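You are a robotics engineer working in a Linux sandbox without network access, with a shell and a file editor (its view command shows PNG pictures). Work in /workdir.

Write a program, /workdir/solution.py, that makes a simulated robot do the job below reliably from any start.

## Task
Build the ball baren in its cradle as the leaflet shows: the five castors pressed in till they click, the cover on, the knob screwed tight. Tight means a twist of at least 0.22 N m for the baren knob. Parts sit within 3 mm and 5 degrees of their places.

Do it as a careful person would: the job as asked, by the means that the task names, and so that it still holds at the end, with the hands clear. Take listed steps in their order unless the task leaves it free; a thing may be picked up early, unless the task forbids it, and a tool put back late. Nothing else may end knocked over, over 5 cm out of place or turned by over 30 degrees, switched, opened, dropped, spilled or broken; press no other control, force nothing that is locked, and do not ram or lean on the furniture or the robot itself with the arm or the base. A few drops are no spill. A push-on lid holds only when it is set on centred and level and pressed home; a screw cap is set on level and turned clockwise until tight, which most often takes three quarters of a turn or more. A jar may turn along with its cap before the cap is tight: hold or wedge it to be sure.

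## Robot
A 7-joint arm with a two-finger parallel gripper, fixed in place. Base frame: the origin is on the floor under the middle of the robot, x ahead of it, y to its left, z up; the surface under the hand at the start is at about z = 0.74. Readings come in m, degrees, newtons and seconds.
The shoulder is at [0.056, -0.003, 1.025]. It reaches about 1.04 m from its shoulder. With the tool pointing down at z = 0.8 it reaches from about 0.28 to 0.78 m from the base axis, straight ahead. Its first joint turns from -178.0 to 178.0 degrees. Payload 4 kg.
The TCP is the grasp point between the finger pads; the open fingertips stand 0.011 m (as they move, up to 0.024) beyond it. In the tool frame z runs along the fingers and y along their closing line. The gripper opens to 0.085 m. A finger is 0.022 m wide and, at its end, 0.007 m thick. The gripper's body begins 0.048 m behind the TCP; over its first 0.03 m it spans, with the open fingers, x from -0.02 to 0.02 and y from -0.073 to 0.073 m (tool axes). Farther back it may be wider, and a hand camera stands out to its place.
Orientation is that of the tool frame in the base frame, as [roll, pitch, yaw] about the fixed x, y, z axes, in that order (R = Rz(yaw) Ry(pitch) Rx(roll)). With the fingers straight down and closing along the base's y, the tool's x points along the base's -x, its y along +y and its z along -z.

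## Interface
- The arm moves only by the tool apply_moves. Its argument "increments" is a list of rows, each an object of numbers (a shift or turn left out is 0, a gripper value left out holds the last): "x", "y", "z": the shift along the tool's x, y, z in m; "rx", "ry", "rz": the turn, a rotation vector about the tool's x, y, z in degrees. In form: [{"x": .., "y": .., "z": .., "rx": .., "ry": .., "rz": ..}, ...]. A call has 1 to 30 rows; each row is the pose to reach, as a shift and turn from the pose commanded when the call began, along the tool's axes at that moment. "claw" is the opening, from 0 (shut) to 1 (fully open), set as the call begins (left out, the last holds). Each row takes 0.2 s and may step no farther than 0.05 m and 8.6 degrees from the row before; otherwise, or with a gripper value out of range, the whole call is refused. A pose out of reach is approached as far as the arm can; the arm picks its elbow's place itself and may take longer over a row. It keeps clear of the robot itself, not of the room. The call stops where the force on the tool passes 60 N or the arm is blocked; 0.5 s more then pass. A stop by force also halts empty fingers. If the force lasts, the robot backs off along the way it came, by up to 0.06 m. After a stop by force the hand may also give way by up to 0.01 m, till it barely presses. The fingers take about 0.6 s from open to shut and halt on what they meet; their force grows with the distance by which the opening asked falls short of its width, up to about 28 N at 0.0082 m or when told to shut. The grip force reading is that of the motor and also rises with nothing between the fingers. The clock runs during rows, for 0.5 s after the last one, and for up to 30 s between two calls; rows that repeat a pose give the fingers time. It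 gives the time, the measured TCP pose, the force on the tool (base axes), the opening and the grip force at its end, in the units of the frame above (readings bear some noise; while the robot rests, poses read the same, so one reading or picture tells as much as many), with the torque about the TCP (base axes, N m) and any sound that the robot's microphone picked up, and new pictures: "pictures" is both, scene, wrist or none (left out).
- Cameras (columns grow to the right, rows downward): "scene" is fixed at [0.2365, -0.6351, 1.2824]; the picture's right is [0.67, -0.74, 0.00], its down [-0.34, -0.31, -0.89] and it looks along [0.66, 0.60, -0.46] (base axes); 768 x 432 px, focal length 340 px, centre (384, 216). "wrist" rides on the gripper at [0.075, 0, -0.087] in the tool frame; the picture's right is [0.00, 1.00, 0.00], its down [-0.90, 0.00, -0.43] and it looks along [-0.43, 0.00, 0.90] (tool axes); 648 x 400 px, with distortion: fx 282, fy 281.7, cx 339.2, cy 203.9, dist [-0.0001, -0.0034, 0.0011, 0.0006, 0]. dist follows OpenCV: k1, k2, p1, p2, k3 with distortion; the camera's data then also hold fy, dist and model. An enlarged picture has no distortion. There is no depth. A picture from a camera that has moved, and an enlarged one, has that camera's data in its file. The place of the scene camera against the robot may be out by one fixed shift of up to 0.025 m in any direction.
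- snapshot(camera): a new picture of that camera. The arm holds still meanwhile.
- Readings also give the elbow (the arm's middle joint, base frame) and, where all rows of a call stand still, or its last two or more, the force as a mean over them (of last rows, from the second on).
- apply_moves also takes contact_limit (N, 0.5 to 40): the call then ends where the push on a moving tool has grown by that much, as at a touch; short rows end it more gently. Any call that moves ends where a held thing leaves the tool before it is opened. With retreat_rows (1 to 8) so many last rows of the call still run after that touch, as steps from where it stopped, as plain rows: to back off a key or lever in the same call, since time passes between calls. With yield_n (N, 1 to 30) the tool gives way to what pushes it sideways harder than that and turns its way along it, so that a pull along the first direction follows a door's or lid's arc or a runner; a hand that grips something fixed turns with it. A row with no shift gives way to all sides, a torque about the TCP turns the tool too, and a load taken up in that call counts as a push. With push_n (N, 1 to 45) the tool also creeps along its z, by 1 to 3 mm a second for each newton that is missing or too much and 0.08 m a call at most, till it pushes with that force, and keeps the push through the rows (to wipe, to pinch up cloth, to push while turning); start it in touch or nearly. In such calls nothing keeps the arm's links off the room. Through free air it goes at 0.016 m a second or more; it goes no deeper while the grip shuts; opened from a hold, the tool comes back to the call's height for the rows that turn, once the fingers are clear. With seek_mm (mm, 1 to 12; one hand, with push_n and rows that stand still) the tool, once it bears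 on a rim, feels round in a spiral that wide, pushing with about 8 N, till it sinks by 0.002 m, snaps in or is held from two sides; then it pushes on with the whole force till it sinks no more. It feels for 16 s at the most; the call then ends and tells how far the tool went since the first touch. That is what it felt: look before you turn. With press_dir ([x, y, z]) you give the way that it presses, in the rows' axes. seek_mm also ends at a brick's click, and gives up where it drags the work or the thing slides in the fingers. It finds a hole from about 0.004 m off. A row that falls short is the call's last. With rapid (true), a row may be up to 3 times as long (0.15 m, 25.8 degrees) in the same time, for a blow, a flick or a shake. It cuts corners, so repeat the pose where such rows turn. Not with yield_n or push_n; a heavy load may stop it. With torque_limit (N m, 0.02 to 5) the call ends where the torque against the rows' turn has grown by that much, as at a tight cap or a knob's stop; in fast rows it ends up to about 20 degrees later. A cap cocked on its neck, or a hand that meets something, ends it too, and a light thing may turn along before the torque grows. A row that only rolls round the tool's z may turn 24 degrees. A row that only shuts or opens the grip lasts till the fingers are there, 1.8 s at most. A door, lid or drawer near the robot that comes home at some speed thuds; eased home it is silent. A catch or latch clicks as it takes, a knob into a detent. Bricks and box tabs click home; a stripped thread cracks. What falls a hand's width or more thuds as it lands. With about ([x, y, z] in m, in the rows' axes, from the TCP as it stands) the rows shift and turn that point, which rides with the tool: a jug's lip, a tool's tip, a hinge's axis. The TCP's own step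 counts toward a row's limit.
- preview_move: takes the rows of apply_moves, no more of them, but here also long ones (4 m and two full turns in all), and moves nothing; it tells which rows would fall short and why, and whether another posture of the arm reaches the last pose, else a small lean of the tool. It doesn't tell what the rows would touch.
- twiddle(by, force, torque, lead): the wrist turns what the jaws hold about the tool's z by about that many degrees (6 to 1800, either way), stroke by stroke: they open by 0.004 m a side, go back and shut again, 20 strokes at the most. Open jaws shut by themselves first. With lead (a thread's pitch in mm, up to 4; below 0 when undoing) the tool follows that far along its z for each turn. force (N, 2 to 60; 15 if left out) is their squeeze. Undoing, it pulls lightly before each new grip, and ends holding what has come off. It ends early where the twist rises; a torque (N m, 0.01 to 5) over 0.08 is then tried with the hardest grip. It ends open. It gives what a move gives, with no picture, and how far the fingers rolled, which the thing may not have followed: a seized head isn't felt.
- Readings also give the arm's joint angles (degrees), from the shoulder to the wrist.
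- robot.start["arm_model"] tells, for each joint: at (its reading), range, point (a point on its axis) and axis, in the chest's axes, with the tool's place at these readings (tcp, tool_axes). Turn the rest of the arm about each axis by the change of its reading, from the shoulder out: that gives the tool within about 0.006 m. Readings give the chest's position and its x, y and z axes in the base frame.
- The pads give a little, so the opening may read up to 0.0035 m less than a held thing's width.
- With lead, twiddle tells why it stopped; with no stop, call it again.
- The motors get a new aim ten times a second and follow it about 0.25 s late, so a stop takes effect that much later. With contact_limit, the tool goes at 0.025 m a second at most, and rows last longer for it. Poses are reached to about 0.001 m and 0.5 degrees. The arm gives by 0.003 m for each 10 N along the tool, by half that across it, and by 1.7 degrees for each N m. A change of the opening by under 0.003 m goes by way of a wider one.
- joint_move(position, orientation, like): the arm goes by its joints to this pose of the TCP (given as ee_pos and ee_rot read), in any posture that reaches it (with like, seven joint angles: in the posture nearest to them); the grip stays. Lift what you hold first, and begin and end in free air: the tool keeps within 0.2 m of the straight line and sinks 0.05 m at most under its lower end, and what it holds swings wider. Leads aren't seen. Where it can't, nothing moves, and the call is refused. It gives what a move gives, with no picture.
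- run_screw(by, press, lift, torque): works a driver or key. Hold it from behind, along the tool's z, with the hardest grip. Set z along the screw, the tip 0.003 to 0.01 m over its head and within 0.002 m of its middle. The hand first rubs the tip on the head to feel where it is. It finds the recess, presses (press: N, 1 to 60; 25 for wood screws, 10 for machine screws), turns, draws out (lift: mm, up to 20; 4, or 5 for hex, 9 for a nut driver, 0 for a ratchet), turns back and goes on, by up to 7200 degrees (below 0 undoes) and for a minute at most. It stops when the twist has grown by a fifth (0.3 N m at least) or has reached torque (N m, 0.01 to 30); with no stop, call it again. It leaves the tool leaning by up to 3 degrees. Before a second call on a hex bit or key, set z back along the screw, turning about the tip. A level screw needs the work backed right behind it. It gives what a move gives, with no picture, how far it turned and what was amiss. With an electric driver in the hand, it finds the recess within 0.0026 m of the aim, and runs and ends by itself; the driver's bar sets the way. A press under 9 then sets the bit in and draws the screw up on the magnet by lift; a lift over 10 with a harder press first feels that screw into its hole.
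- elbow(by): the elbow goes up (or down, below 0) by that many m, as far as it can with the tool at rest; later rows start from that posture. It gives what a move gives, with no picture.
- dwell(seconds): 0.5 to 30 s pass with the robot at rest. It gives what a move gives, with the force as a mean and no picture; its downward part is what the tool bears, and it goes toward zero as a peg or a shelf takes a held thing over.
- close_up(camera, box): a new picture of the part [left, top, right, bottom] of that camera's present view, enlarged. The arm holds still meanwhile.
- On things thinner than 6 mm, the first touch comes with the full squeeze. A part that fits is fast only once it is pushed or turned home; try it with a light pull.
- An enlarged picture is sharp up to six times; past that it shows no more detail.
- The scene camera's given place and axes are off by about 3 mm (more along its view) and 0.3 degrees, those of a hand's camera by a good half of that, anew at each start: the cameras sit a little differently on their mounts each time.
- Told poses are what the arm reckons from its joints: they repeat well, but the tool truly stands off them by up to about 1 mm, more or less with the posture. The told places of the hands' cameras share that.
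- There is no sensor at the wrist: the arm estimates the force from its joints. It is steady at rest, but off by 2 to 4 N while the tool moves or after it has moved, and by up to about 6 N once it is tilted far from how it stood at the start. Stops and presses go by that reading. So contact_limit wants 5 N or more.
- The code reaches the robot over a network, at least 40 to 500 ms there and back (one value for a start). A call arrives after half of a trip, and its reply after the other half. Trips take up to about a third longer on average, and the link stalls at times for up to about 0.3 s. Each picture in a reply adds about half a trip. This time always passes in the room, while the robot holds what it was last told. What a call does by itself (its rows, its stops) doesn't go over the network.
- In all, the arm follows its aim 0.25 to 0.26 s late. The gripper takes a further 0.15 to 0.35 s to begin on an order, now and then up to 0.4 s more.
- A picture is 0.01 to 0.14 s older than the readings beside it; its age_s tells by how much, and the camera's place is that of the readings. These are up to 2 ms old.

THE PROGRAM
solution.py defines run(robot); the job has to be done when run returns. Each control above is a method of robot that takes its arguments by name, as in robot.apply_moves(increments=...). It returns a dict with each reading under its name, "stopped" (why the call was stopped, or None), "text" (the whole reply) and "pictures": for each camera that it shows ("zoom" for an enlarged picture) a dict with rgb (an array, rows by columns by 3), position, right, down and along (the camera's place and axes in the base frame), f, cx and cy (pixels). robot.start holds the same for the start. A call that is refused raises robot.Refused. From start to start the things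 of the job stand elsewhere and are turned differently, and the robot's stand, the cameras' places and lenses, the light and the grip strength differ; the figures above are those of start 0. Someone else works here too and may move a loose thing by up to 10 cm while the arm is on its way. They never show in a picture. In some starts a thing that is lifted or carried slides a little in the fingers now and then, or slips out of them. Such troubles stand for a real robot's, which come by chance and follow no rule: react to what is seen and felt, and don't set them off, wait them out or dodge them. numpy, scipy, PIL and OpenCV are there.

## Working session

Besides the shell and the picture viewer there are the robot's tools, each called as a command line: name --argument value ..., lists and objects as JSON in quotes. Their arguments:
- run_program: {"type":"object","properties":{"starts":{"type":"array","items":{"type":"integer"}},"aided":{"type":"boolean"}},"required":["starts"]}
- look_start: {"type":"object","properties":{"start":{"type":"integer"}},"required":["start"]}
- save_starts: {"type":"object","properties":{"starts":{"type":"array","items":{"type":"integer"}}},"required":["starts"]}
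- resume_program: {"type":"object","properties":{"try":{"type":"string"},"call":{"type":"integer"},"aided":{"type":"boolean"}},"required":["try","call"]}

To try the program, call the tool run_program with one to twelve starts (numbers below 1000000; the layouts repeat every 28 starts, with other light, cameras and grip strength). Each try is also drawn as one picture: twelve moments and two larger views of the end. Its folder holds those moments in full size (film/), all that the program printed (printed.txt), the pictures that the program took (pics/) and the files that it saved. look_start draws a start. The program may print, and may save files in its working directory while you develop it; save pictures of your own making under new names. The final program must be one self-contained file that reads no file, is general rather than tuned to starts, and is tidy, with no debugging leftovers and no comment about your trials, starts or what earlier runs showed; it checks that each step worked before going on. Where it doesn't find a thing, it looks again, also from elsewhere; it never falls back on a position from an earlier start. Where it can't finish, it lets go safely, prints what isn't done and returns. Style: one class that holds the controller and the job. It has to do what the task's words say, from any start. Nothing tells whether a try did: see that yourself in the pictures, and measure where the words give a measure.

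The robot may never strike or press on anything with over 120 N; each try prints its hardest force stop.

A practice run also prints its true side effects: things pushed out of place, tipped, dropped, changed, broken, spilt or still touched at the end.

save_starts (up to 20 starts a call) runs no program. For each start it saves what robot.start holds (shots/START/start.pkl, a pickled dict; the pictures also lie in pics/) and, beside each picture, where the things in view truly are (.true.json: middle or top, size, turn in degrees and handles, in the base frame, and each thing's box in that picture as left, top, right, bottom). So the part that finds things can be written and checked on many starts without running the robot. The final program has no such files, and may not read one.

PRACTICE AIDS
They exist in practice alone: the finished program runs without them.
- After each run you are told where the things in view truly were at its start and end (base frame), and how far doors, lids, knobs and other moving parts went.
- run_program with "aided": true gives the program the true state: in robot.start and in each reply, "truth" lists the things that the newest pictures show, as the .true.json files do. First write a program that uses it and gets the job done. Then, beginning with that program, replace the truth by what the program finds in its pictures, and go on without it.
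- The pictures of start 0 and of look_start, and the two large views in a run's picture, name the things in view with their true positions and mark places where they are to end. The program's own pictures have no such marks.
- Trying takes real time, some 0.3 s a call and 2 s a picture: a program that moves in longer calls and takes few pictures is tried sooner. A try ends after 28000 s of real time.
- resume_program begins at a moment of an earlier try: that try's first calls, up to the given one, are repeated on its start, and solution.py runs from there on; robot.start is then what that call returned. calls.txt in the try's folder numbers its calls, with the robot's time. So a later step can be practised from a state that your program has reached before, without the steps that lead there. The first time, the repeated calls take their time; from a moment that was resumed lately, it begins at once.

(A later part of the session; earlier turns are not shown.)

```bash
cd /workdir && ls && wc -l src/*.py && cat src/g_job.py
```

```text
build.sh
dev
final.py
mont.py
pics
runs
shots
solution.py
src
start0
v
   68 src/a_head.py
  185 src/b_geom.py
   64 src/c_find.py
   89 src/d_parts.py
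   63 src/e_map.py
  120 src/f_hand.py
  638 src/g_job.py
 1227 total


class BarenBuilder:
    """The controller and the job. A step that didn't work raises RuntimeError and is redone."""

    def __init__(self, robot):
        self.robot = robot
        self.held = None  # the part between the fingers, in the tool frame
        self.loose, self.fitted = [], []
        self.hemmed_in = None
        self.last_seen = {}
        self.sole = self.holes = self.table = self.table_colour = None
        self.mount = np.zeros(7)
        self.setbacks = 0
        self.random = np.random.default_rng(0)
        self.read(robot.start)
        joints = robot.start["arm_model"]["point"]
        self.shoulder = np.add(robot.start["chest position"], [*joints[0][:2], joints[1][2]])
        self.camera = self.in_tool_frame(make_view(robot.start["pictures"]["wrist"], self.mount))

    # ---- Moving ----

    def read(self, reply):
        self.reply = reply
        self.position = np.array(reply["ee_pos"], float)
        self.axes = Rotation.from_euler("xyz", reply["ee_rot"], degrees=True).as_matrix()
        self.pose = self.position, self.axes

    def command(self, control, **arguments):
        """Runs a control, and notices if what the hand held is gone."""
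        self.read(getattr(self.robot, control)(**arguments))
        if self.held and (self.reply["opening"] < self.held.kind.width - 0.007
                          or "left the tool" in self.reply["text"]):
            name, self.held = self.held.kind.name, None
            self.last_seen[name] = self.position
            self.set_fingers(STROKE)
            raise RuntimeError(f"the {name} slipped out of the fingers")

    def rows(self, poses):
        steps = [[*(position - self.position) @ self.axes,
                  *Rotation.from_matrix(self.axes.T @ axes).as_rotvec(degrees=True)]
                 for position, axes in poses]
        return [dict(zip(("x", "y", "z", "rx", "ry", "rz"), map(float, step))) for step in steps]

    def follow(self, poses, **options):
        """Goes through the poses; False if something stopped the hand on the way."""
        while poses:
            leg = straight(self.pose, poses[0], 0.048) + poses[1:22]
            self.command("apply_moves", increments=self.rows(leg), **options)
            if self.reply["stopped"]:
                return False
            if np.linalg.norm(self.position - leg[-1][0]) > 0.012:
                raise RuntimeError("the arm fell short of its aim")
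            poses = poses[22:]
        return True

    def settle(self, position, axes):
        """A short, straight and exact move through free air."""
        for _ in range(3):
            if (np.all(np.abs(self.position - position) < (6e-4, 6e-4, 0.002))
                    and np.all(np.abs(self.axes - axes) < 0.012)):
                return
            if not self.follow(straight(self.pose, (position, axes), 0.02)):
                raise RuntimeError("the hand was stopped")

    def lower(self, depth, force, step=0.0015):
        """Goes down until the hand meets that force; True if it went all the way."""
        goal = self.position - depth * UP, self.axes
        return self.follow(straight(self.pose, goal, step), contact_limit=force)

    def lift(self, height):
        self.follow(straight(self.pose, (self.position + height * UP, self.axes), 0.02))

    def set_fingers(self, opening):
        self.command("apply_moves", increments=[{"z": 0.0}], claw=float(opening / STROKE))

    def unwind(self):
        """Rises over everything and brings the arm into an easy posture."""
        self.lift(max(OVERVIEW_Z + 0.04 - self.position[2], 0))
        azimuth = self.azimuth(self.position)
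        position = np.append((self.shoulder + 0.48 * heading(azimuth))[:2], OVERVIEW_Z + 0.05)
        axes = pointing_down(azimuth, 0.2)
        self.command("joint_move", position=position.tolist(),
                     orientation=Rotation.from_matrix(axes).as_euler("xyz", degrees=True).tolist(),
                     like=arm_posture((position - self.shoulder)[None], axes[None])[0][0].tolist())

    def route(self, goal):
        """Poses up from here, over what stands in the way, and down to the goal."""
        positions, axes = map(np.array, zip(*arc(self.shoulder, self.pose, goal)))
        body = hand_points(self.reply["opening"])
        if self.held:
            body = np.vstack([body, part_points(self.held)])
        blocked = np.full(len(positions), self.table is not None)
        while blocked.any():
            points = positions[blocked, None] + body @ axes[blocked].transpose(0, 2, 1)
            gaps = np.min([points[..., 2] - TABLE_Z - 0.025, *self.gaps(points)], (0, 2))
            blocked[blocked] = (gaps < 0.014) & (positions[blocked, 2] < OVERVIEW_Z)
            positions[blocked, 2] += 0.006
        z = ndimage.maximum_filter1d(positions[:, 2], 3)
        positions[:, 2] = np.minimum(np.maximum.accumulate(z), np.maximum.accumulate(z[::-1])[::-1])
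        corners = [self.pose, *zip(positions, axes), goal]
        return [pose for a, b in zip(corners, corners[1:]) for pose in straight(a, b, 0.04)]

    def reaches(self, poses):
        picked = np.unique(np.linspace(0, len(poses) - 2, 29).round().astype(int))
        rows = self.rows([poses[i] for i in picked] + poses[-1:])
        return "short" not in self.robot.preview_move(increments=rows)["text"]

    def chance(self, count=None):
        """Grows with the setbacks; added to efforts, so that one way isn't tried over and over."""
        return 0.3 * min(self.setbacks, 5) * self.random.random(count)

    def approach(self, choices, hover=0.0):
        """Goes over the easiest of the (effort, position, axes) that the arm reaches; gives it."""
        choices = sorted(choices, key=lambda choice: choice[0] + self.chance())
        if not choices:
            raise RuntimeError("there is no room for the hand")
        if abs(self.reply["joint angles"][2]) > 35:
            self.command("elbow", by=0.2)
        for unwound in (False, True):
            if unwound:
                self.unwind()
            for _, position, axes in choices[:4] + choices[4:44:4]:
                poses = self.route((position + hover * UP, axes))
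                if self.reaches(poses + [(position, axes)]):
                    if not self.follow(poses):
                        raise RuntimeError("the hand was stopped on its way")
                    return position, axes
        raise RuntimeError("the arm doesn't reach there")

    # ---- Room for the hand ----

    def azimuth(self, point):
        return np.arctan2(point[1] - self.shoulder[1], point[0] - self.shoulder[0])

    def gaps(self, points, ignore=None):
        """For each thing on the table, about how far the points are from it."""
        height = points[..., 2] - TABLE_Z
        yield np.maximum(map_value(self.table, self.table.to_low, points), height - 0.023)
        # What isn't known is taken to rise steeply from its edge, like a leaflet that stands.
        to_tall = map_value(self.table, self.table.to_tall, points)
        yield np.maximum(np.maximum(to_tall, height - 0.27), (height - 0.03 + 2.8 * to_tall) / 3)
        x, y, z = np.moveaxis(points - self.sole, -1, 0)
        yield np.maximum(np.hypot(x, y) - CRADLE_RADIUS, z)
        yield np.maximum(np.hypot(x, y) - STUD_RADIUS, z - STUD_HEIGHT)
        yield from (part_gaps(part, points) for part in self.loose + self.fitted
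                    if part is not ignore)

    def rate(self, positions, axes, opening, extra=0.0, ignore=None, hover=HOVER):
        """The poses as (effort, position, axes); effort counts the arm's limits and tight spots."""
        efforts = extra + (angle_between(axes[:, :, 2], -UP) / 50) ** 2 + np.max(
            [arm_strain(positions + z * UP - self.shoulder, axes) for z in (0, hover)], 0)
        usable = (efforts < HOPELESS) & (axes[:, 2, 2] < -0.45)
        efforts, positions, axes = efforts[usable], positions[usable], axes[usable]
        if self.table and usable.any():
            body = hand_points(opening)
            margins = 0.05 * np.linalg.norm(body[:, ::2] - [0, fingertip(opening)], axis=1) - 0.0002
            points = positions[:, None] + body @ axes.transpose(0, 2, 1)
            for gaps in (points[..., 2] - TABLE_Z, *self.gaps(points, ignore)):
                slack = np.min(gaps - margins, 1)
                efforts += 0.8 * np.maximum(1 - slack / 0.01, 0) ** 2 + 4000 * np.maximum(-slack, 0)
            overhang = -map_value(self.table, self.table.to_tall, points).min(1)
            efforts += np.clip(overhang / 0.05, 0, 1)
        return [way for way in zip(efforts, positions, axes) if way[0] < HOPELESS]

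    # ---- Looking ----

    def in_tool_frame(self, view):
        return SimpleNamespace(image=view.image, f=view.f, centre=view.centre,
                               position=(view.position - self.position) @ self.axes,
                               axes=self.axes.T @ view.axes)

    def picture(self, point, half):
        """An enlarged picture from the hand that shows at least `half` to all sides of a point."""
        local = (point - self.position) @ self.axes
        whole = np.array(self.camera.image.shape[1::-1])
        depth = (local - self.camera.position) @ self.camera.axes[:, 2]
        size = whole * np.clip(2 * half * self.camera.f / depth / whole[1], 1 / 6, 1)
        corner = np.clip(project(self.camera, local) - size / 2, 0, whole - size)
        box = [round(float(value)) for value in (*corner, *corner + size)]
        return self.robot.close_up(camera="wrist", box=box)["pictures"]["zoom"]

    def view(self, point, half):
        return make_view(self.picture(point, half), self.mount)

    def look_at(self, point, z=OVERVIEW_Z, twist=0, lean=10):
        """Brings the open hand to the height z, with its camera looking at the point."""
        if self.reply["opening"] < STROKE - 0.005:
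            self.set_fingers(STROKE)
        leans = np.arange(0, 50, 5)
        side = self.azimuth(point) + np.radians(twist)
        axes = np.array([pointing_down(side, angle) for angle in np.radians(leans)])
        positions, gazes = point - axes @ self.camera.position, axes @ GAZE
        positions += gazes * (z - positions[:, 2:]) / gazes[:, 2:]
        # With the upper arm near upright the elbow wanders off.
        upright = np.maximum(15 - arm_posture(positions - self.shoulder, axes)[0][:, 1], 0) / 10
        self.approach(self.rate(positions, axes, STROKE, ((leans - lean) / 20) ** 2 + upright, hover=0))

    def find_sole(self):
        """Looks round for the five holes; gives their rough phase and a nearer picture."""
        start = self.azimuth(self.position)
        azimuths = sorted(np.radians(np.arange(-120, 121, 30)), key=lambda a: abs(a - start / 4))
        for radius, azimuth in itertools.product((0.57, 0.45, 0.7), azimuths):
            point = np.append((self.shoulder + radius * heading(azimuth))[:2], TABLE_Z + SOLE_HEIGHT)
            self.look_at(point, OVERVIEW_Z + 0.05)
            contrast, centre, _ = spot_sole(self.view(point, 0.33), point, 0.45, 0.002)
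            if contrast > 0.1:
                self.look_at(centre)
                picture = self.picture(centre, 0.07)
                contrast, self.sole, phase = spot_sole(make_view(picture, self.mount), centre, 0.09, 0.001)
                if contrast > 0.25:
                    return phase, picture
        raise RuntimeError("the sole is nowhere to be seen")

    def places_to_search(self, again=False):
        """Points on the table whose overviews cover what the arm reaches round the cradle."""
        rings = [(0.58, (0, 18, 36)), (0.76, (28, 14, 0, -14, -28)), (0.58, (-18, -36)),
                 (0.4, (-42, -14, 14, 42))]
        if again:
            rings = [(0.33, (-50, -17, 17, 50)), (0.49, range(55, -56, -22)),
                     (0.67, range(-45, 46, 18)), (0.85, range(35, -36, -14))]
        foot = np.append(self.shoulder[:2], TABLE_Z)
        return [foot + radius * heading(self.azimuth(self.sole) + np.radians(angle))
                for radius, angles in rings for angle in angles]

    def survey(self):
        """Finds the sole, checks the camera against it, maps the table and finds the parts."""
        phase, first = self.find_sole()
        overviews = []
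        for point in self.places_to_search():
            self.look_at(point)
            overviews.append(self.picture(point, 0.15))
        self.chart(overviews)
        pictures = [first]
        for twist, lean in ((85, 0), (0, 35), (-85, 0)):
            self.look_at(self.sole, self.sole[2] + 0.11, twist, lean)
            pictures.append(self.picture(self.sole, 0.062))
        sole, phase, mount, score = fit_sole(pictures, self.sole, phase)
        if score < 0.5:
            raise RuntimeError("the pictures of the sole don't agree")
        self.sole, self.mount = sole, mount
        views = self.chart(overviews)
        self.holes = hole_places(sole, phase)
        for kind in reversed(KINDS):
            self.follow_up(views, kind)

    def chart(self, overviews):
        views = [make_view(picture, self.mount) for picture in overviews]
        ring = self.sole - SOLE_HEIGHT * UP + (CRADLE_RADIUS + 0.03) * heading(np.arange(0, 6.28, 0.02))
        self.table_colour = np.nanmedian([sample(view, ring[None]) for view in views], (0, 1, 2))
        self.table = map_table(views, self.sole, self.table_colour)
        clear_from_map(self.table, self.sole, CRADLE_RADIUS + 0.002)
        return views

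    def floors(self, view, spot):
        """The heights on which a part on the sight line to spot might rest."""
        yield TABLE_Z
        if map_value(self.table, self.table.to_low, at_height(view, spot, TABLE_Z + 0.035)) < 0.003:
            yield TABLE_Z + 0.02
        for z in self.sole[2] + np.array([-0.008, 0.015]):
            if np.linalg.norm((at_height(view, spot, z + 0.015) - self.sole)[:2]) < CRADLE_RADIUS + 0.003:
                yield z

    def hints(self, view, kind):
        """What looks like a loose part of that kind in an overview."""
        known = [bulk(part) for part in self.loose + self.fitted if part.kind is kind]
        if kind is CASTOR:
            known += [self.sole + z * UP for z in np.linspace(0.005, STUD_HEIGHT, 4)]
        ring = (kind.size + 0.015) * heading(np.arange(12) * np.pi / 6)
        for spot in tinted_spots(view, kind, self.table_colour):
            around = at_height(view, spot, TABLE_Z + 0.01) + ring
            if np.mean(map_value(self.table, self.table.to_tall, around)) < 0.004:
                continue  # a print on the leaflet, or the like
            if all(np.linalg.norm(at_height(view, spot, p[2]) - p) > kind.size for p in known):
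                yield best_fit(match_part(view, kind, spot, floor, kind.rests, RESTING)
< truncated lines 296-360 >
... height takes a second picture.
            self.look_at(part.centre, self.position[2] + 0.02, lean=40)
            part = fit_part([view, self.view(spot, 0.02 + 1.4 * kind.size)], kind,
                            part.centre, part.axis, FREE)
            self.confirm(view, part)
        self.remember(part)
        return part

    def confirm(self, view, part):
        if (not is_there(view, part, self.table_colour)
                or any(coincide(part, other) for other in self.fitted)):
            raise RuntimeError(f"the {part.kind.name} isn't where it was")

    def examine_held(self):
        """Measures how the part now lies between the fingers."""
        held = self.held
        view = self.in_tool_frame(self.view(self.position + self.axes @ bulk(held),
                                            0.014 + 1.2 * held.kind.size))
        fits = [fit_part([view], held.kind, held.centre + [x, 0, z],
                         turn([0, swivel, 0]) @ held.axis, GRIPPED)
                for x in (-0.002, 0, 0.002) for z in (0, 0.003, 0.006) for swivel in (-0.2, 0, 0.2)]
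        part = max(fits, key=lambda fit: fit.score - angle_between(fit.axis, held.axis) / 80
                   - np.linalg.norm(fit.centre - held.centre) / 0.04)
        if part.score > 0.45:
            held.centre, held.axis = part.centre * [1, 0, 1], unit(part.axis * [1, 0, 1])

    # ---- Choosing grips ----

    def seats(self, kind):
        """Where the middle of the next part of that kind may go."""
        places = (self.holes if kind is CASTOR else self.sole[None]) + kind.seat * UP
        return [place for place in places if not any(
            np.allclose(place, part.centre) for part in self.fitted)]

    def seat_under(self, kind, centre):
        return min(self.seats(kind), key=lambda seat: np.linalg.norm(seat - centre))

    def ways_to_fit(self, grip):
        kind, ways = grip.kind, []
        for seat in self.seats(kind) if angle_between(grip.axis, -UP) <= kind.slant else []:
            positions, axes, _ = poses_round(grip, seat, UP, self.sole[2])
            # The near holes suit any grip, so they are kept for last.
            nearness = 0.5 - (seat - self.sole) @ heading(self.azimuth(self.sole)) / (2 * HOLE_CIRCLE)
            ways += self.rate(positions, axes, kind.width + 0.006, 0.5 * nearness)
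        return ways

    def grips(self, kind):
        """All grips, with the effort to fit a part held so, be it with a detour by the table."""
        grips = []
        for slant, offset in itertools.product(np.arange(-180, 180, 7.5), (-0.006, 0, 0.006)):
            if kind is not COVER or abs(slant) <= kind.slant:
                grip = make_grip(kind, slant, offset)
                detour = DETOUR + max(abs(slant) - kind.topples - 40, 0) / 4
                grips.append((grip, min(least(self.ways_to_fit(grip)), detour) + abs(offset) / 0.005))
        return grips

    def ways_to_pick(self, part, grips):
        ways = []
        for grip, afterwards in grips:
            positions, axes, raised = poses_round(grip, part.centre, part.axis, TABLE_Z)
            now = self.rate(positions, axes, part.kind.width + 0.008, (raised / 0.0015) ** 2, part)
            ways += [((effort + afterwards) / 2, *pose) for effort, *pose in now]
        return ways

    # ---- Handling ----

    def straddle(self, position, axes, opening):
        """Comes down to a grip from straight above; False if the fingers meet something."""
        self.set_fingers(opening)
        self.settle(position + 0.04 * UP, axes)
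        self.lower(self.position[2] - position[2], 8, 0.003)
        return self.position[2] < position[2] + 0.002

    def draw_out(self, part):
        """Drags a part that is hemmed in into the open, by whichever two of its sides are free."""
        middle, ways = bulk(part), []
        girth = 2 * np.linalg.norm((part_points(part) - middle)[:, :2], axis=1).max()
        opening = min(girth, part.kind.width + 0.014) + 0.004
        for slant, offset in itertools.product(range(-45, 46, 15), (-0.007, 0, 0.007)):
            grip = make_grip(part.kind, slant, offset)
            positions, axes, _ = poses_round(grip, middle, UP, TABLE_Z)
            ways += self.rate(positions, axes, opening, abs(offset) / 0.005, part)
        if not self.straddle(*self.approach(ways, HOVER), opening):
            raise RuntimeError(f"the fingers didn't get round the {part.kind.name}")
        self.set_fingers(0)
        self.forget(part)
        shifts = heading(np.radians(np.arange(0, 360, 10)))[:, None] * np.arange(1, 11)[:, None] * 0.005
        room = np.min(list(self.gaps(middle + shifts)), 0) - part.kind.size
        strain = arm_strain(self.position + shifts[:, -1] - self.shoulder, self.axes[None])
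        shift = shifts[np.argmax(np.sum(np.minimum(room, 20 * room), 1) - 0.05 * strain), -1]
        self.follow(straight(self.pose, (self.position + shift + 0.003 * UP, self.axes), 0.004),
                    contact_limit=6)
        self.set_fingers(opening)

    def pick(self, kind):
        """Grips the loose part that is easiest to fit."""
        grips = self.grips(kind)
        ways, part = min(((self.ways_to_pick(part, grips), part) for part in self.loose_ones(kind)),
                         key=lambda plan: least(plan[0]))
        if not ways or part is self.hemmed_in:
            self.look_at(part.centre, TABLE_Z + 0.2)
            self.draw_out(self.examine(part))
            raise RuntimeError(f"the {kind.name} had to be drawn into the open")
        self.set_fingers(STROKE)
        position, axes = self.approach(ways, HOVER)
        seen = self.examine(part)
        if np.linalg.norm(seen.centre - part.centre) > 0.004 or angle_between(seen.axis, part.axis) > 8:
            raise RuntimeError(f"the {kind.name} lies otherwise than was thought")
        correction = turn(swing(part.axis, seen.axis))
        position, axes = seen.centre + correction @ (position - part.centre), correction @ axes
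        if not self.straddle(position, axes, kind.width + 0.008):
            self.hemmed_in = seen
            raise RuntimeError(f"the fingers met something on their way to the {kind.name}")
        centre, axis = (seen.centre - self.position) @ self.axes, seen.axis @ self.axes
        self.set_fingers(kind.width - SQUEEZE)
        self.forget(seen)
        if not -0.004 < self.reply["opening"] - kind.width < 0.002:
            self.set_fingers(kind.width + 0.008)
            raise RuntimeError(f"the fingers didn't get the {kind.name} squarely")
        self.held = SimpleNamespace(kind=kind, centre=centre * [1, 0, 1], axis=unit(axis * [1, 0, 1]))
        self.lift(0.04)

    def held_place(self):
        return self.position + self.axes @ self.held.centre

    def let_go(self):
        """Opens the fingers and draws them off upward; gives the part as it was left."""
        part = SimpleNamespace(kind=self.held.kind, centre=self.held_place(),
                               axis=self.axes @ self.held.axis, score=1.0)
        self.held = None
        self.remember(part)
        self.set_fingers(part.kind.width + 0.006)
        self.lift(0.03)
        return part

    def set_down(self):
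        """Puts the held part on a free spot, lying so that the next grip suits better."""
        kind = self.held.kind
        spots = self.table.points[::10, ::10].reshape(-1, 3)
        spots = spots[np.abs(np.linalg.norm((spots - self.shoulder)[:, :2], axis=1) - 0.48) < 0.09]
        room = np.minimum(np.min(list(self.gaps(spots + 0.003 * UP)), 0), 0.12)
        room += 0.03 * self.chance(len(spots))
        spot = spots[np.argmax(room - 0.15 * np.linalg.norm(spots - self.sole, axis=1))]
        grips, ways = self.grips(kind), []
        for axis in tilted_axes({*kind.rests, kind.topples}, 12):
            part = SimpleNamespace(kind=kind, axis=axis, centre=spot + rest_height(kind, axis) * UP)
            positions, axes, raised = poses_round(self.held, part.centre, axis, TABLE_Z)
            now = self.rate(positions, axes, kind.width + 0.006, (raised / 0.003) ** 2)
            if now:
                tilt = angle_between(axis, UP)
                later = least(self.ways_to_pick(part, grips))
                later += tilt / 180 + max(tilt - kind.topples, 0) / 10
                ways += [(effort / 2 + later, *pose) for effort, *pose in now]
        position, _ = self.approach(ways, 0.025)
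        self.lower(self.position[2] - position[2] + 0.001, 5)
        self.let_go()

    def insert(self):
        """Sets the held part into its hole or onto the stud; False if the grip doesn't suit."""
        kind = self.held.kind
        ways = self.ways_to_fit(self.held)
        if least(ways) > DETOUR + 1:
            return False
        position, axes = self.approach(ways, kind.entry + 0.014)
        seat = self.seat_under(kind, position + axes @ self.held.centre)
        self.examine_held()
        axes = turn(swing(axes @ self.held.axis, UP)) @ axes
        position = seat - axes @ self.held.centre
        raised = poses_round(self.held, seat, UP, self.sole[2])[2][0]
        if (angle_between(self.held.axis, -UP) > kind.slant + 3 or raised > kind.caught - 0.001 
                or not self.rate((position + raised * UP)[None], axes[None], kind.width + 0.006)):
            return False
        self.settle(position + (kind.entry + 0.003) * UP, axes)
        self.lower(kind.entry + 0.005 - raised, 7)
        if self.held_place()[2] - seat[2] > kind.caught:
            self.command("apply_moves", increments=[{"z": 0.0}], push_n=10, seek_mm=4,
                         press_dir=(-self.axes[2]).tolist())
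        if self.held_place()[2] - seat[2] > kind.caught:
            raise RuntimeError(f"the {kind.name} didn't go in")
        if kind is KNOB:
            pivot = self.held_place()
            self.follow([(pivot + spin @ (self.position - pivot), spin @ self.axes)
                         for spin in turn(np.radians(np.arange(6, 127, 6))[:, None] * -UP)],
                        torque_limit=0.4)
        self.let_go()
        return True

    def press(self, point, slack, force, side=None):
        """Presses on a point with shut fingers, from `slack` over it; checks that it is there."""
        self.set_fingers(0)
        sides = np.radians(np.arange(0, 360, 10)) if side is None else [side]
        axes = np.array([pointing_down(angle) for angle in sides])
        positions = np.tile(point + (fingertip(0) + 0.002) * UP, (len(axes), 1))
        position, axes = self.approach(self.rate(positions, axes, 0, hover=slack), slack)
        if not self.lower(slack + 0.008, 6) and self.position[2] - position[2] < slack - 0.008:
            self.lower(slack, force)
        excess = self.position[2] - fingertip(0) - point[2]
        if abs(excess) > 0.0025:
            raise RuntimeError(f"the part was felt {1000 * excess:.0f} mm off its height")

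    def twist(self):
        """Rolls the hand on by a few small steps; gives the mean torque that it met."""
        readings = []
        for _ in range(3):
            self.command("apply_moves", increments=[{"rz": 0.6}])
            readings.append(self.reply["moment"][2])
        return np.mean(readings)

    def screw_tight(self, seat):
        """Runs the knob down its thread, then tightens it by small steps to a measured twist."""
        position = seat + (fingertip(KNOB.width) - BITE) * UP
        axes, opening = pointing_down(self.azimuth(seat) + 0.5), KNOB.width + 0.012
        if not self.straddle(*self.approach([(0, position, axes)], 0.04), opening):
            raise RuntimeError("the fingers didn't get round the knob")
        for _ in range(5):
            self.command("twiddle", by=720, force=20, torque=0.3, lead=THREAD_PITCH_MM)
            if self.reply["stopped"]:
                break
        self.command("apply_moves", increments=[{"rz": -20.0}, {"rz": -40.0}])
        slack = self.twist()
        self.set_fingers(0)
        tight = any(self.twist() - slack > TIGHT for _ in range(15))
        self.set_fingers(opening)
        self.lift(0.04)
        if not tight:
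            raise RuntimeError("the knob turns without getting tight")

    def fasten(self, part, seat):
        """Brings a part that stands at its place home, and feels that it is."""
        kind = part.kind
        self.forget(part)
        top = seat + kind.profile[:, 1].max() * UP
        if kind is CASTOR:
            self.press(top, 0.02, 14)
        elif kind is COVER:
            side = self.azimuth(seat)
            self.press(seat - 0.008 * UP - 0.035 * heading(side), 0.02, 5, side)
        else:
            self.screw_tight(seat)
            self.press(top, 0.012, 5)
        self.lift(0.03)
        self.fitted.append(SimpleNamespace(kind=kind, centre=seat, axis=UP))
        self.setbacks = 0

    # ---- The job ----

    def advance(self, kind):
        """One step on: fastens a part that stands at its place, or else brings one there."""
        self.search(kind)
        for part in self.loose_ones(kind):
            seat = self.seat_under(kind, part.centre)
            if np.linalg.norm((part.centre - seat)[:2]) < 0.005 and angle_between(part.axis, UP) < 12:
                self.fasten(part, seat)
                return
        self.pick(kind)
        if not self.insert():
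            raise RuntimeError(f"the {kind.name} needs another grip")

    def free_hand(self):
        """Gets the hand empty and up, out of whatever it was doing."""
        if self.position[2] < TABLE_Z + 0.13:
            self.lift(0.04)
        if self.held:
            self.set_down()

    def build(self):
        upset = False
        while self.setbacks < PATIENCE and self.lacking(KNOB):
            try:
                if upset:
                    self.free_hand()
                upset = False
                if self.holes is None:
                    self.survey()
                self.advance(next(kind for kind in KINDS if self.lacking(kind)))
            except (RuntimeError, self.robot.Refused) as trouble:
                self.setbacks += 1
                upset = True
                print(f"Trying again: {trouble}.")
        self.withdraw()
        undone = [f"{self.lacking(kind)} {kind.name}(s)" for kind in KINDS if self.lacking(kind)]
        print(f"Not done, still to be fitted: {', '.join(undone)}." if undone
              else "The baren is built and its knob is tight.")

    def withdraw(self):
        """Leaves what the hand still holds on what is under it, and takes the hand away."""
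        try:
            if self.held:
                self.lower(self.position[2] - TABLE_Z, 6, 0.003)
                self.let_go()
            self.lift(0.05)
            if self.sole is not None:
                self.look_at(self.sole)
        except (RuntimeError, self.robot.Refused) as trouble:
            print(f"The hand stays where it is: {trouble}.")


def run(robot):
    BarenBuilder(robot).build()
```

```bash
cd /workdir && cat src/a_head.py src/b_geom.py src/f_hand.py && cat build.sh dev/stress.py dev/lg.sh
```

```text
"""Builds the ball baren: five castors clicked into the sole, the cover on, the knob tight."""
import contextlib
import itertools
from types import SimpleNamespace

import cv2
import numpy as np
from scipy import ndimage
from scipy.spatial.transform import Rotation

UP = np.array([0.0, 0.0, 1.0])
TABLE_Z = 0.74

# The arm, and a line of sight of the hand camera that passes the fingers (tool frame).
UPPER_ARM, FOREARM, HAND = 0.4208, 0.3143, 0.3095
STROKE = 0.085
GAZE = np.array([-0.14, 0.0, 0.99])

# The sole in its cradle; heights of what stands on it count from its top face.
SOLE_HEIGHT = 0.026
CRADLE_RADIUS = 0.075
HOLE_CIRCLE, HOLE_RADIUS = 0.038, 0.0093
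STUD_RADIUS, STUD_HEIGHT = 0.005, 0.047
THREAD_PITCH_MM = 1.25
TIGHT = 0.36  # N m; leaves room for the error of the reading over the 0.22 that are asked

# The loose parts are turned bodies.
#   profile  (radius, height) from foot to top; height 0 is the middle of the gripped band
#   rests    the angles of the axis from the vertical at which one lies on a flat surface
#   topples  the greatest such angle at which one is let go without it ending upside down
#   hue      its colour against the table's (see hues), good to within spread
#   seat     the height of its middle when it is home
#   entry    how far over its seat it comes free; caught: how far over it, it is guided
#   slant    how far the fingers may stand off its axis while it is fitted, in degrees
CASTOR = SimpleNamespace(
    name="castor", count=5, width=0.024, size=0.012, rests=(0, 74, 90, 180), topples=115,
    hue=(-0.12, 0.21), spread=0.2, seat=0.0055, entry=0.016, caught=0.0085, slant=50,
    profile=0.001 * np.array([(0, -21.5), (1.85, -21.2), (3.5, -20.4), (4.8, -19.1),
                              (5.65, -17.5), (7.5, -17.5), (9, -16), (9, -5.5), (12, -5.5),
                              (12, 4.5), (11, 5.5), (0, 5.5)]))
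COVER = SimpleNamespace(
    name="cover", count=1, width=0.034, size=0.054, rests=(0,), topples=0,
    hue=(-0.68, -0.12), spread=0.4, seat=0.025, entry=0.036, caught=0.02, slant=20,
    profile=0.001 * np.array([(4.5, -14), (54, -14), (54, -8), (17, -8), (17, 8), (4.5, 8),
                              (4.5, -14)]))
KNOB = SimpleNamespace(
    name="knob", count=1, width=0.046, size=0.023, rests=(0, 90, 180), topples=97,
    hue=(0.77, 0.17), spread=0.4, seat=0.05, entry=0.014, caught=0.0105, slant=7,
    profile=0.001 * np.array([(4.2, -17), (16, -17), (16, -13.3), (22.5, -7), (22.5, 8),
                              (22.1, 9), (21.1, 9.9), (12.5, 15.5), (0, 16)]))
KINDS = (CASTOR, COVER, KNOB)

BLACK = 20  # added to pictures, so that the grain of dark places makes no contrast
MAP_HALF, MAP_CELL = 0.55, 0.002
OVERVIEW_Z = TABLE_Z + 0.31  # the hand is over everything on the table
HOVER = 0.07  # from so far over its grip the hand looks at a part
BITE = 0.004  # how far the fingertips reach past the middle of a part
SQUEEZE = 0.009  # asked to shut this much more than they can, the fingers grip their hardest
HOPELESS = 10  # the effort from which on a pose isn't used
DETOUR = 7  # the effort of setting a part down to grip it anew
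PATIENCE = 24  # setbacks in a row before giving up

# How far a fit may shift (m) and turn (rad) a part, along and about x, y and z.
RESTING = (0.02, 0.02, 0.00003, 0.002, 0.002, 0.5)
FREE = (0.02, 0.02, 0.01, 0.1, 0.1, 0.5)
GRIPPED = (0.002, 0.002, 0.002, 0.002, 0.1, 0.002)


def unit(v):
    return v / (np.linalg.norm(v, axis=-1, keepdims=True) + 1e-12)


def heading(angle):
    """The level unit vector(s) at that azimuth, in radians."""
    return np.stack([np.cos(angle), np.sin(angle), np.zeros_like(angle, float)], -1)


def turn(vector):
    return Rotation.from_rotvec(vector).as_matrix()


def swing(a, b):
    """The rotation vector of the shortest turn from direction a to direction b."""
    across = np.cross(a, b)
    return unit(across) * np.arctan2(np.linalg.norm(across), a @ b)


def angle_between(a, b):
    return np.degrees(np.arccos(np.clip(np.sum(a * b, -1), -1, 1)))


def frame_about(z, towards):
    """Axes (as columns) with the given z and with x as near to `towards` as it can be."""
    y = np.cross(z, towards)
    if np.linalg.norm(y) < 1e-9:
        y = np.cross(z, np.eye(3)[np.argmin(np.abs(z))])
    y = unit(y)
    return np.column_stack([np.cross(y, z), y, z])


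def pointing_down(azimuth, lean=0.0):
    """Tool axes with the camera's side at that azimuth and the fingers leant towards it."""
    return frame_about(-UP, heading(azimuth)) @ turn([0, lean, 0])


def project(view, points):
    local = (points - view.position) @ view.axes
    return local[..., :2] / np.maximum(local[..., 2:], 1e-4) * view.f + view.centre


def sample(view, points):
    """The picture's colours at a two-dimensional array of points; NaN outside of it."""
    return cv2.remap(view.image, project(view, points).astype(np.float32), None,
                     cv2.INTER_LINEAR, borderValue=(np.nan,) * 3)


def at_height(view, point, z):
    """Where the line of sight to the point is at the height z."""
    ray = point - view.position
    return view.position + ray * (z - view.position[2]) / ray[..., 2:]


def rest_height(kind, axis):
    """How far the middle of a part is above its lowest point."""
    radius, height = kind.profile.T
    return np.max(radius * np.hypot(axis[0], axis[1]) - height * axis[2])


def waist(kind):
    """The profile height halfway up a part."""
    return (kind.profile[:, 1].min() + kind.profile[:, 1].max()) / 2


def bulk(part):
    return part.centre + waist(part.kind) * part.axis


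def coincide(part, other):
    return part.kind is other.kind and np.linalg.norm((bulk(part) - bulk(other))[:2]) < part.kind.size


def outline(kind, centre, axis, eye):
    """Points and tangents of the creases and silhouettes that a part shows to the eye."""
    axes = frame_about(axis, eye - centre)
    local_eye = (eye - centre) @ axes
    corners = kind.profile
    size = kind.size
    spacing = size / 8
    sides = np.diff(corners, axis=0)
    along = unit(sides)
    normals = along[:, ::-1] * [1, -1]
    # A side faces the eye where gain * cos(azimuth) + bias is positive.
    gain = normals[:, 0] * local_eye[0] + 1e-12
    bias = normals[:, 1] * local_eye[2] - np.sum(normals * corners[:-1], 1)
    # A bore in the foot weighs much, as it alone may tell which end is up.
    bore = np.arange(0, 2 * np.pi, 0.16) if corners[0, 0] and bias[0] > 0 else []
    rows = [(*corners[0], b, 0, 0, 1) for b in bore]
    for i, (radius, height) in enumerate(corners[:-1]):
        if i:
            a = np.linspace(0, 2 * np.pi, int(2 * np.pi * radius / spacing), endpoint=False)
            before, after = (gain[k] * np.cos(a) + bias[k] > 0 for k in (i - 1, i))
            shown = before | after if along[i - 1] @ along[i] < 0.85 else before != after
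            rows += [(radius, height, b, 0, 0, 1) for b in a[shown]]
        if abs(bias[i]) < abs(gain[i]):
            a = np.arccos(-bias[i] / gain[i])
            count = max(1, round(np.linalg.norm(sides[i]) / spacing))
            rows += [(*(corners[i] + sides[i] * (k + 0.5) / count), b, *along[i], 0)
                     for k in range(count) for b in (a, -a)]
    radius, height, a, outward, upward, around = np.array(rows).T[..., None]
    spoke = heading(a[:, 0])
    points = radius * spoke + height * UP
    tangents = outward * spoke + upward * UP + around * np.cross(UP, spoke)
    rays = unit(local_eye - points)
    way = points[:, None] + rays[:, None] * size * np.geomspace(0.03, 2.5, 16)[:, None]
    skin = corners[:np.argmax(corners[:, 1]) + 1]
    girth = np.interp(way[..., 2], skin[:, 1], skin[:, 0], left=0, right=0)
    seen = ~np.any(np.hypot(way[..., 0], way[..., 1]) < girth - 0.005 * size, 1)
    seen &= np.abs(np.sum(rays * tangents, 1)) < 0.93
    return centre + points[seen] @ axes.T, tangents[seen] @ axes.T


def seek_edges(view, points, tangents, span):
    """Looks across each contour point for an edge: gives the way, the distance and a weight."""
    across = unit(np.cross(points - view.position, tangents))
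    pixel = np.linalg.norm(points.mean(0) - view.position) / view.f
    step = max(0.6 * pixel, span / 20)
    count, margin = int(max(span / step, 3)) + 1, 8
    offsets = step * np.arange(-count - margin, count + margin + 1)
    lines = points[:, None] + offsets[:, None] * across[:, None]
    colours = np.mean([sample(view, lines + k * 1.5 * pixel * tangents[:, None])
                       for k in range(-2, 3)], 0)
    change = np.nan_to_num(np.gradient(np.log(colours), axis=1)) * pixel / step
    # Only crisp edges count: shadows, wood grain and mirrored lights change softly.
    soft = ndimage.gaussian_filter1d(change, 3 * pixel / step, axis=1)
    slope = (np.linalg.norm(change, axis=2) - np.linalg.norm(soft, axis=2)).clip(0)
    slope, offsets = slope[:, margin:-margin], offsets[margin:-margin]
    left, middle, right = slope[:, :-2], slope[:, 1:-1], slope[:, 2:]
    strength = middle ** 2 / (middle ** 2 + 0.007 ** 2) * (middle >= np.maximum(left, right))
    nearness = np.exp(-(offsets[1:-1] / offsets[-1]) ** 2)
    best = np.arange(len(points)), np.argmax(strength * nearness, 1)
    bend = np.maximum((2 * middle - left - right)[best], 1e-9)
    between = np.clip(0.5 * (right - left)[best] / bend, -0.5, 0.5)
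    return across, offsets[1:-1][best[1]] + between * step, strength[best]


def robust_step(jacobian, distances, weights, scale, drift, sigma):
    """A least-squares step that discounts stray edges and keeps drift + step near zero."""
    step = np.zeros(jacobian.shape[1])
    stiffness = (scale / sigma) ** 2
    for _ in range(4):
        w = weights / (1 + ((distances - jacobian @ step) / scale) ** 2) ** 2
        step = np.linalg.solve(jacobian.T * w @ jacobian + np.diag(stiffness),
                               jacobian.T * w @ distances - stiffness * drift)
    return step


def fit_part(views, kind, centre, axis, sigma):
    """Draws a part's outline onto the nearest edges; score is the share of it that they bear out."""
    size = kind.size
    drift = np.zeros(6)
    for span in size * np.array([0.2, 0.16, 0.13, 0.1, 0.08, 0.06, 0.04, 0.04]):
        jacobian, distances, weights = [], [], []
        for view in views:
            points, tangents = outline(kind, centre, axis, view.position)
            across, distance, weight = seek_edges(view, points, tangents, span)
            jacobian.append(np.hstack([across, np.cross(points - centre, across)]))
            distances.append(distance)
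            weights.append(weight)
        jacobian, distances, weights = map(np.concatenate, (jacobian, distances, weights))
        step = robust_step(jacobian, distances, weights, span / 2, drift, np.array(sigma))
        drift += step
        centre, axis = centre + step[:3], turn(step[3:]) @ axis
    pixel = np.linalg.norm(centre - views[0].position) / views[0].f
    misses = (distances - jacobian @ step) / max(0.025 * size, 0.8 * pixel)
    score = np.mean(weights * np.exp(-misses ** 2))
    return SimpleNamespace(kind=kind, centre=centre, axis=axis, score=score,
                           evidence=score ** 6 * len(weights))


def best_fit(parts):
    return max(parts, key=lambda part: part.evidence)


def make_view(picture, mount):
    """A picture with its camera, corrected by mount: shift and turn in its own axes, lens scale."""
    axes = np.column_stack([picture["right"], picture["down"], picture["along"]])
    # Contrasts are taken as ratios; the offset keeps the grain of dark places from counting.
    image = cv2.GaussianBlur(picture["rgb"].astype(np.float32), (0, 0), 0.7) + BLACK
    return SimpleNamespace(image=image, position=picture["position"] + axes @ mount[:3],
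                           axes=axes @ turn(mount[3:6]), f=picture["f"] * (1 + mount[6]),
                           centre=np.array([picture["cx"], picture["cy"]]))




def fingertip(opening):
    """How far the fingertips stand beyond the TCP."""
    link = 0.0572
    return 0.0245 - link + np.sqrt(link ** 2 - (opening / 2 - 0.005) ** 2)


def hand_points(opening):
    """Points that fill the fingers, the gripper, its camera and the wrist (tool frame)."""
    tip, pad = fingertip(opening), opening / 2
    half_boxes = [((-0.011, 0.011), (pad, pad + 0.007), (tip, tip), 0.008),
                  ((-0.011, 0.011), (pad, pad + 0.013), (tip - 0.035, tip - 0.005), 0.011),
                  ((-0.019, 0.019), (pad, pad + 0.031), (tip - 0.055, tip - 0.042), 0.016),
                  ((-0.02, 0.02), (0.01, 0.073), (-0.1, -0.048), 0.03),
                  ((-0.052, 0.038), (0.012, 0.036), (-0.118, -0.08), 0.05),
                  ((0.063, 0.098), (0.007, 0.021), (-0.113, -0.08), 0.02),
                  ((-0.047, 0.075), (0.015, 0.045), (-0.19, -0.14), 0.065),
                  ((-0.045, 0.045), (0.045, 0.045), (-0.35, -0.24), 0.06)]
    half = np.array([point for *spans, step in half_boxes for point in itertools.product(
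        *(np.linspace(a, b, 1 + int(np.ceil((b - a) / step - 1e-6))) for a, b in spans))])
    return np.vstack([half, half * [1, -1, 1]])


def part_points(part):
    radius, height = part.kind.profile.T[..., None, None]
    local = radius * heading(np.arange(16) * np.pi / 8) + height * UP
    return part.centre + local.reshape(-1, 3) @ frame_about(part.axis, UP).T


def part_gaps(part, points):
    """About how far points are from a part."""
    offsets = points - part.centre
    gaps = np.linalg.norm(offsets, axis=-1) - np.linalg.norm(part.kind.profile, axis=1).max()
    near = gaps < 0.03
    along = offsets[near] @ part.axis
    across = np.linalg.norm(offsets[near] - along[:, None] * part.axis, axis=1)
    gaps[near] = np.min([np.max([across - max(r0, r1), h0 - along, along - h1], 0)
                         for (r0, h0), (r1, h1) in zip(part.kind.profile, part.kind.profile[1:])
                         if h1 > h0], 0)
    return gaps


def make_grip(kind, slant, offset):
    """A part as it lies between the pads (tool frame), its axis that many degrees off theirs."""
    return SimpleNamespace(kind=kind, centre=np.array([offset, 0, fingertip(kind.width) - BITE]),
                           axis=turn([0, np.radians(slant), 0]) @ -UP)


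def poses_round(grip, centre, axis, floor):
    """Tool poses all round a part that is held like this and lies there.

    They are raised as far as the fingertips need to stay over the floor; by how much comes last.
    """
    spins = turn(np.radians(np.arange(0, 360, 10))[:, None] * UP)
    axes = frame_about(axis, np.cross(UP, axis)) @ spins @ frame_about(grip.axis, [0, 1, 0]).T
    positions = centre - axes @ grip.centre
    width = grip.kind.width
    lowest = (positions[:, 2] + axes[:, 2, 2] * fingertip(width)
              - np.abs(axes[:, 2, :2]) @ [0.011, width / 2 + 0.012])
    raised = np.maximum(floor + 0.0012 - lowest, 0)
    return positions + raised[:, None] * UP, axes, raised


def arm_posture(positions, axes):
    """Joint angles with the elbow up, and the wrist's distance, for poses seen from the shoulder."""
    wrist = positions - HAND * axes[:, :, 2]
    span = np.linalg.norm(wrist, axis=1)
    yaw = np.arctan2(wrist[:, 1], wrist[:, 0])
    elbow = np.arccos(np.clip((span ** 2 - UPPER_ARM ** 2 - FOREARM ** 2)
                              / (2 * UPPER_ARM * FOREARM), -1, 1))
    pitch = np.arccos(wrist[:, 2] / span) - np.arctan2(FOREARM * np.sin(elbow),
                                                       UPPER_ARM + FOREARM * np.cos(elbow))
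    forearm = Rotation.from_euler("ZY", np.column_stack([yaw, pitch + elbow]))
    m = forearm.inv().as_matrix() @ axes * [-1, -1, 1]
    roll = np.arctan(-m[:, 1, 2] / (m[:, 0, 2] + 1e-9))
    bend = np.arctan2(m[:, 0, 2] * np.cos(roll) - m[:, 1, 2] * np.sin(roll), m[:, 2, 2])
    twist = np.arctan2(m[:, 0, 1] - m[:, 1, 0], m[:, 0, 0] + m[:, 1, 1]) - roll
    return np.degrees([yaw, pitch, 0 * yaw, elbow, roll, bend, twist]).T, span


def arm_strain(positions, axes):
    """Grows towards HOPELESS as poses (seen from the shoulder) near the arm's limits."""
    def nearing(values, easy, limit):
        return HOPELESS * np.maximum((values - easy) / (limit - easy), 0) ** 3

    joints, span = arm_posture(positions, axes)
    roll, bend, twist = joints[:, 4:].T
    return (nearing(span, 0.68, 0.73) + nearing(span, 0.33, 0.26) + nearing(np.abs(bend), 95, 115)
            + nearing(np.maximum(np.abs(twist), np.abs(twist + roll)), 120, 170)
            + 0.2 * ((twist + roll) / 100) ** 2 + 0.7 * np.clip((25 - bend) / 20, 0, 1))


def straight(start, end, step):
    """Poses from after start up to end, near enough to each other to be rows."""
    shift = end[0] - start[0]
    rotation = Rotation.from_matrix(end[1] @ start[1].T).as_rotvec()
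    count = int(max(np.linalg.norm(shift) / step, np.degrees(np.linalg.norm(rotation)) / 7.5)) + 1
    return [(start[0] + shift * k / count, turn(rotation * k / count) @ start[1])
            for k in range(1, count + 1)]


def arc(shoulder, start, end):
    """Poses from start to end round the shoulder; the camera never passes the robot's side."""
    def polar(position, axes):
        x, y, z = position - shoulder
        local = turn(-np.arctan2(y, x) * UP) @ axes
        lean = swing(-UP, local[:, 2])
        side = turn(-lean) @ local[:, 0]
        return np.array([np.hypot(x, y), z, np.arctan2(y, x), np.arctan2(side[1], side[0]), *lean])

    first, last = polar(*start), polar(*end)
    count = max(np.linalg.norm(end[0] - start[0]) / 0.03, np.linalg.norm(last - first) / 0.12)
    return [(shoulder + radius * heading(azimuth) + z * UP,
             turn(azimuth * UP) @ turn(lean) @ pointing_down(twist))
            for radius, z, azimuth, twist, *lean in np.linspace(first, last, int(count) + 2)]


def least(choices):
    return min([2 * HOPELESS] + [choice[0] for choice in choices])
#!/bin/bash
cd /workdir
cat src/*.py | python3 -c "
import sys,re
sys.stdout.write(re.sub(r'\n{4,}','\n\n\n',sys.stdin.read()))" > final.py
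if [ "$1" = final ]; then cp final.py solution.py; else cat final.py dev/dbg.py $1 > solution.py; fi
python3 -c "import ast;ast.parse(open('solution.py').read())"; wc -l final.py

# deliberate drops over the assembly and the rack, to exercise the recovery
_held = BarenBuilder.examine_held
RNG = None; DROPS = {}
def dropping(self):
    global RNG
    RNG = RNG or np.random.default_rng(int(abs(self.sole[0] * 1e7)) % 100000)
    k = self.held.kind
    if DROPS.get(k.name, 0) < dict(castor=3, cover=1, knob=1)[k.name] and RNG.random() < dict(castor=0.55, cover=0.9, knob=0.9)[k.name]:
        DROPS[k.name] = DROPS.get(k.name, 0) + 1
        target = self.sole + heading(RNG.uniform(0, 6.28)) * RNG.uniform(0.01, 0.085)
        if k is CASTOR and RNG.random() < 0.3:
            c = self.table.points[self.table.to_low < -0.01]; target = c[RNG.integers(len(c))]
        self.lift(0.02)
        self.follow(straight(self.pose, (self.position + (target - self.held_place()) * [1, 1, 0], turn(RNG.normal(0, 0.12, 3)) @ self.axes), 0.03))
        log('## DROP', k.name, fmt(self.held_place() - self.sole))
        self.held = None; self.last_seen[k.name] = self.position
        self.set_fingers(STROKE)
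        raise RuntimeError('drop')
    return _held(self)
BarenBuilder.examine_held = dropping
def print(*a):
    log('##', *a)
    if not a[0].startswith('Trying'): builtins.print(*a)
#!/bin/bash
# lg.sh run from to : compact log between call numbers
awk -v a=${2:-0} -v b=${3:-99999} '/^  [0-9]+ /{n=$1} n>=a && n<=b' /workdir/runs/$1/log.txt | grep -v "^> search" | grep -vE "^  [0-9]+ pic|^    (castor|knob|cover)" | sed -e 's/bulk\[[^]]*\] //' -e 's/stopped in row \([0-9]*\): the force[^|]*/STOP\1 /' -e 's/apply_m incre=//' -e 's/joints allow[^|]*//' -e 's/out of reach, approached as far as the arm can/REACH/' -e 's/; the commanded[^|]*//' | sed -e 's/ e\[[^]]*\]\[[^]]*\]//' | cut -c1-${W:-170}
```

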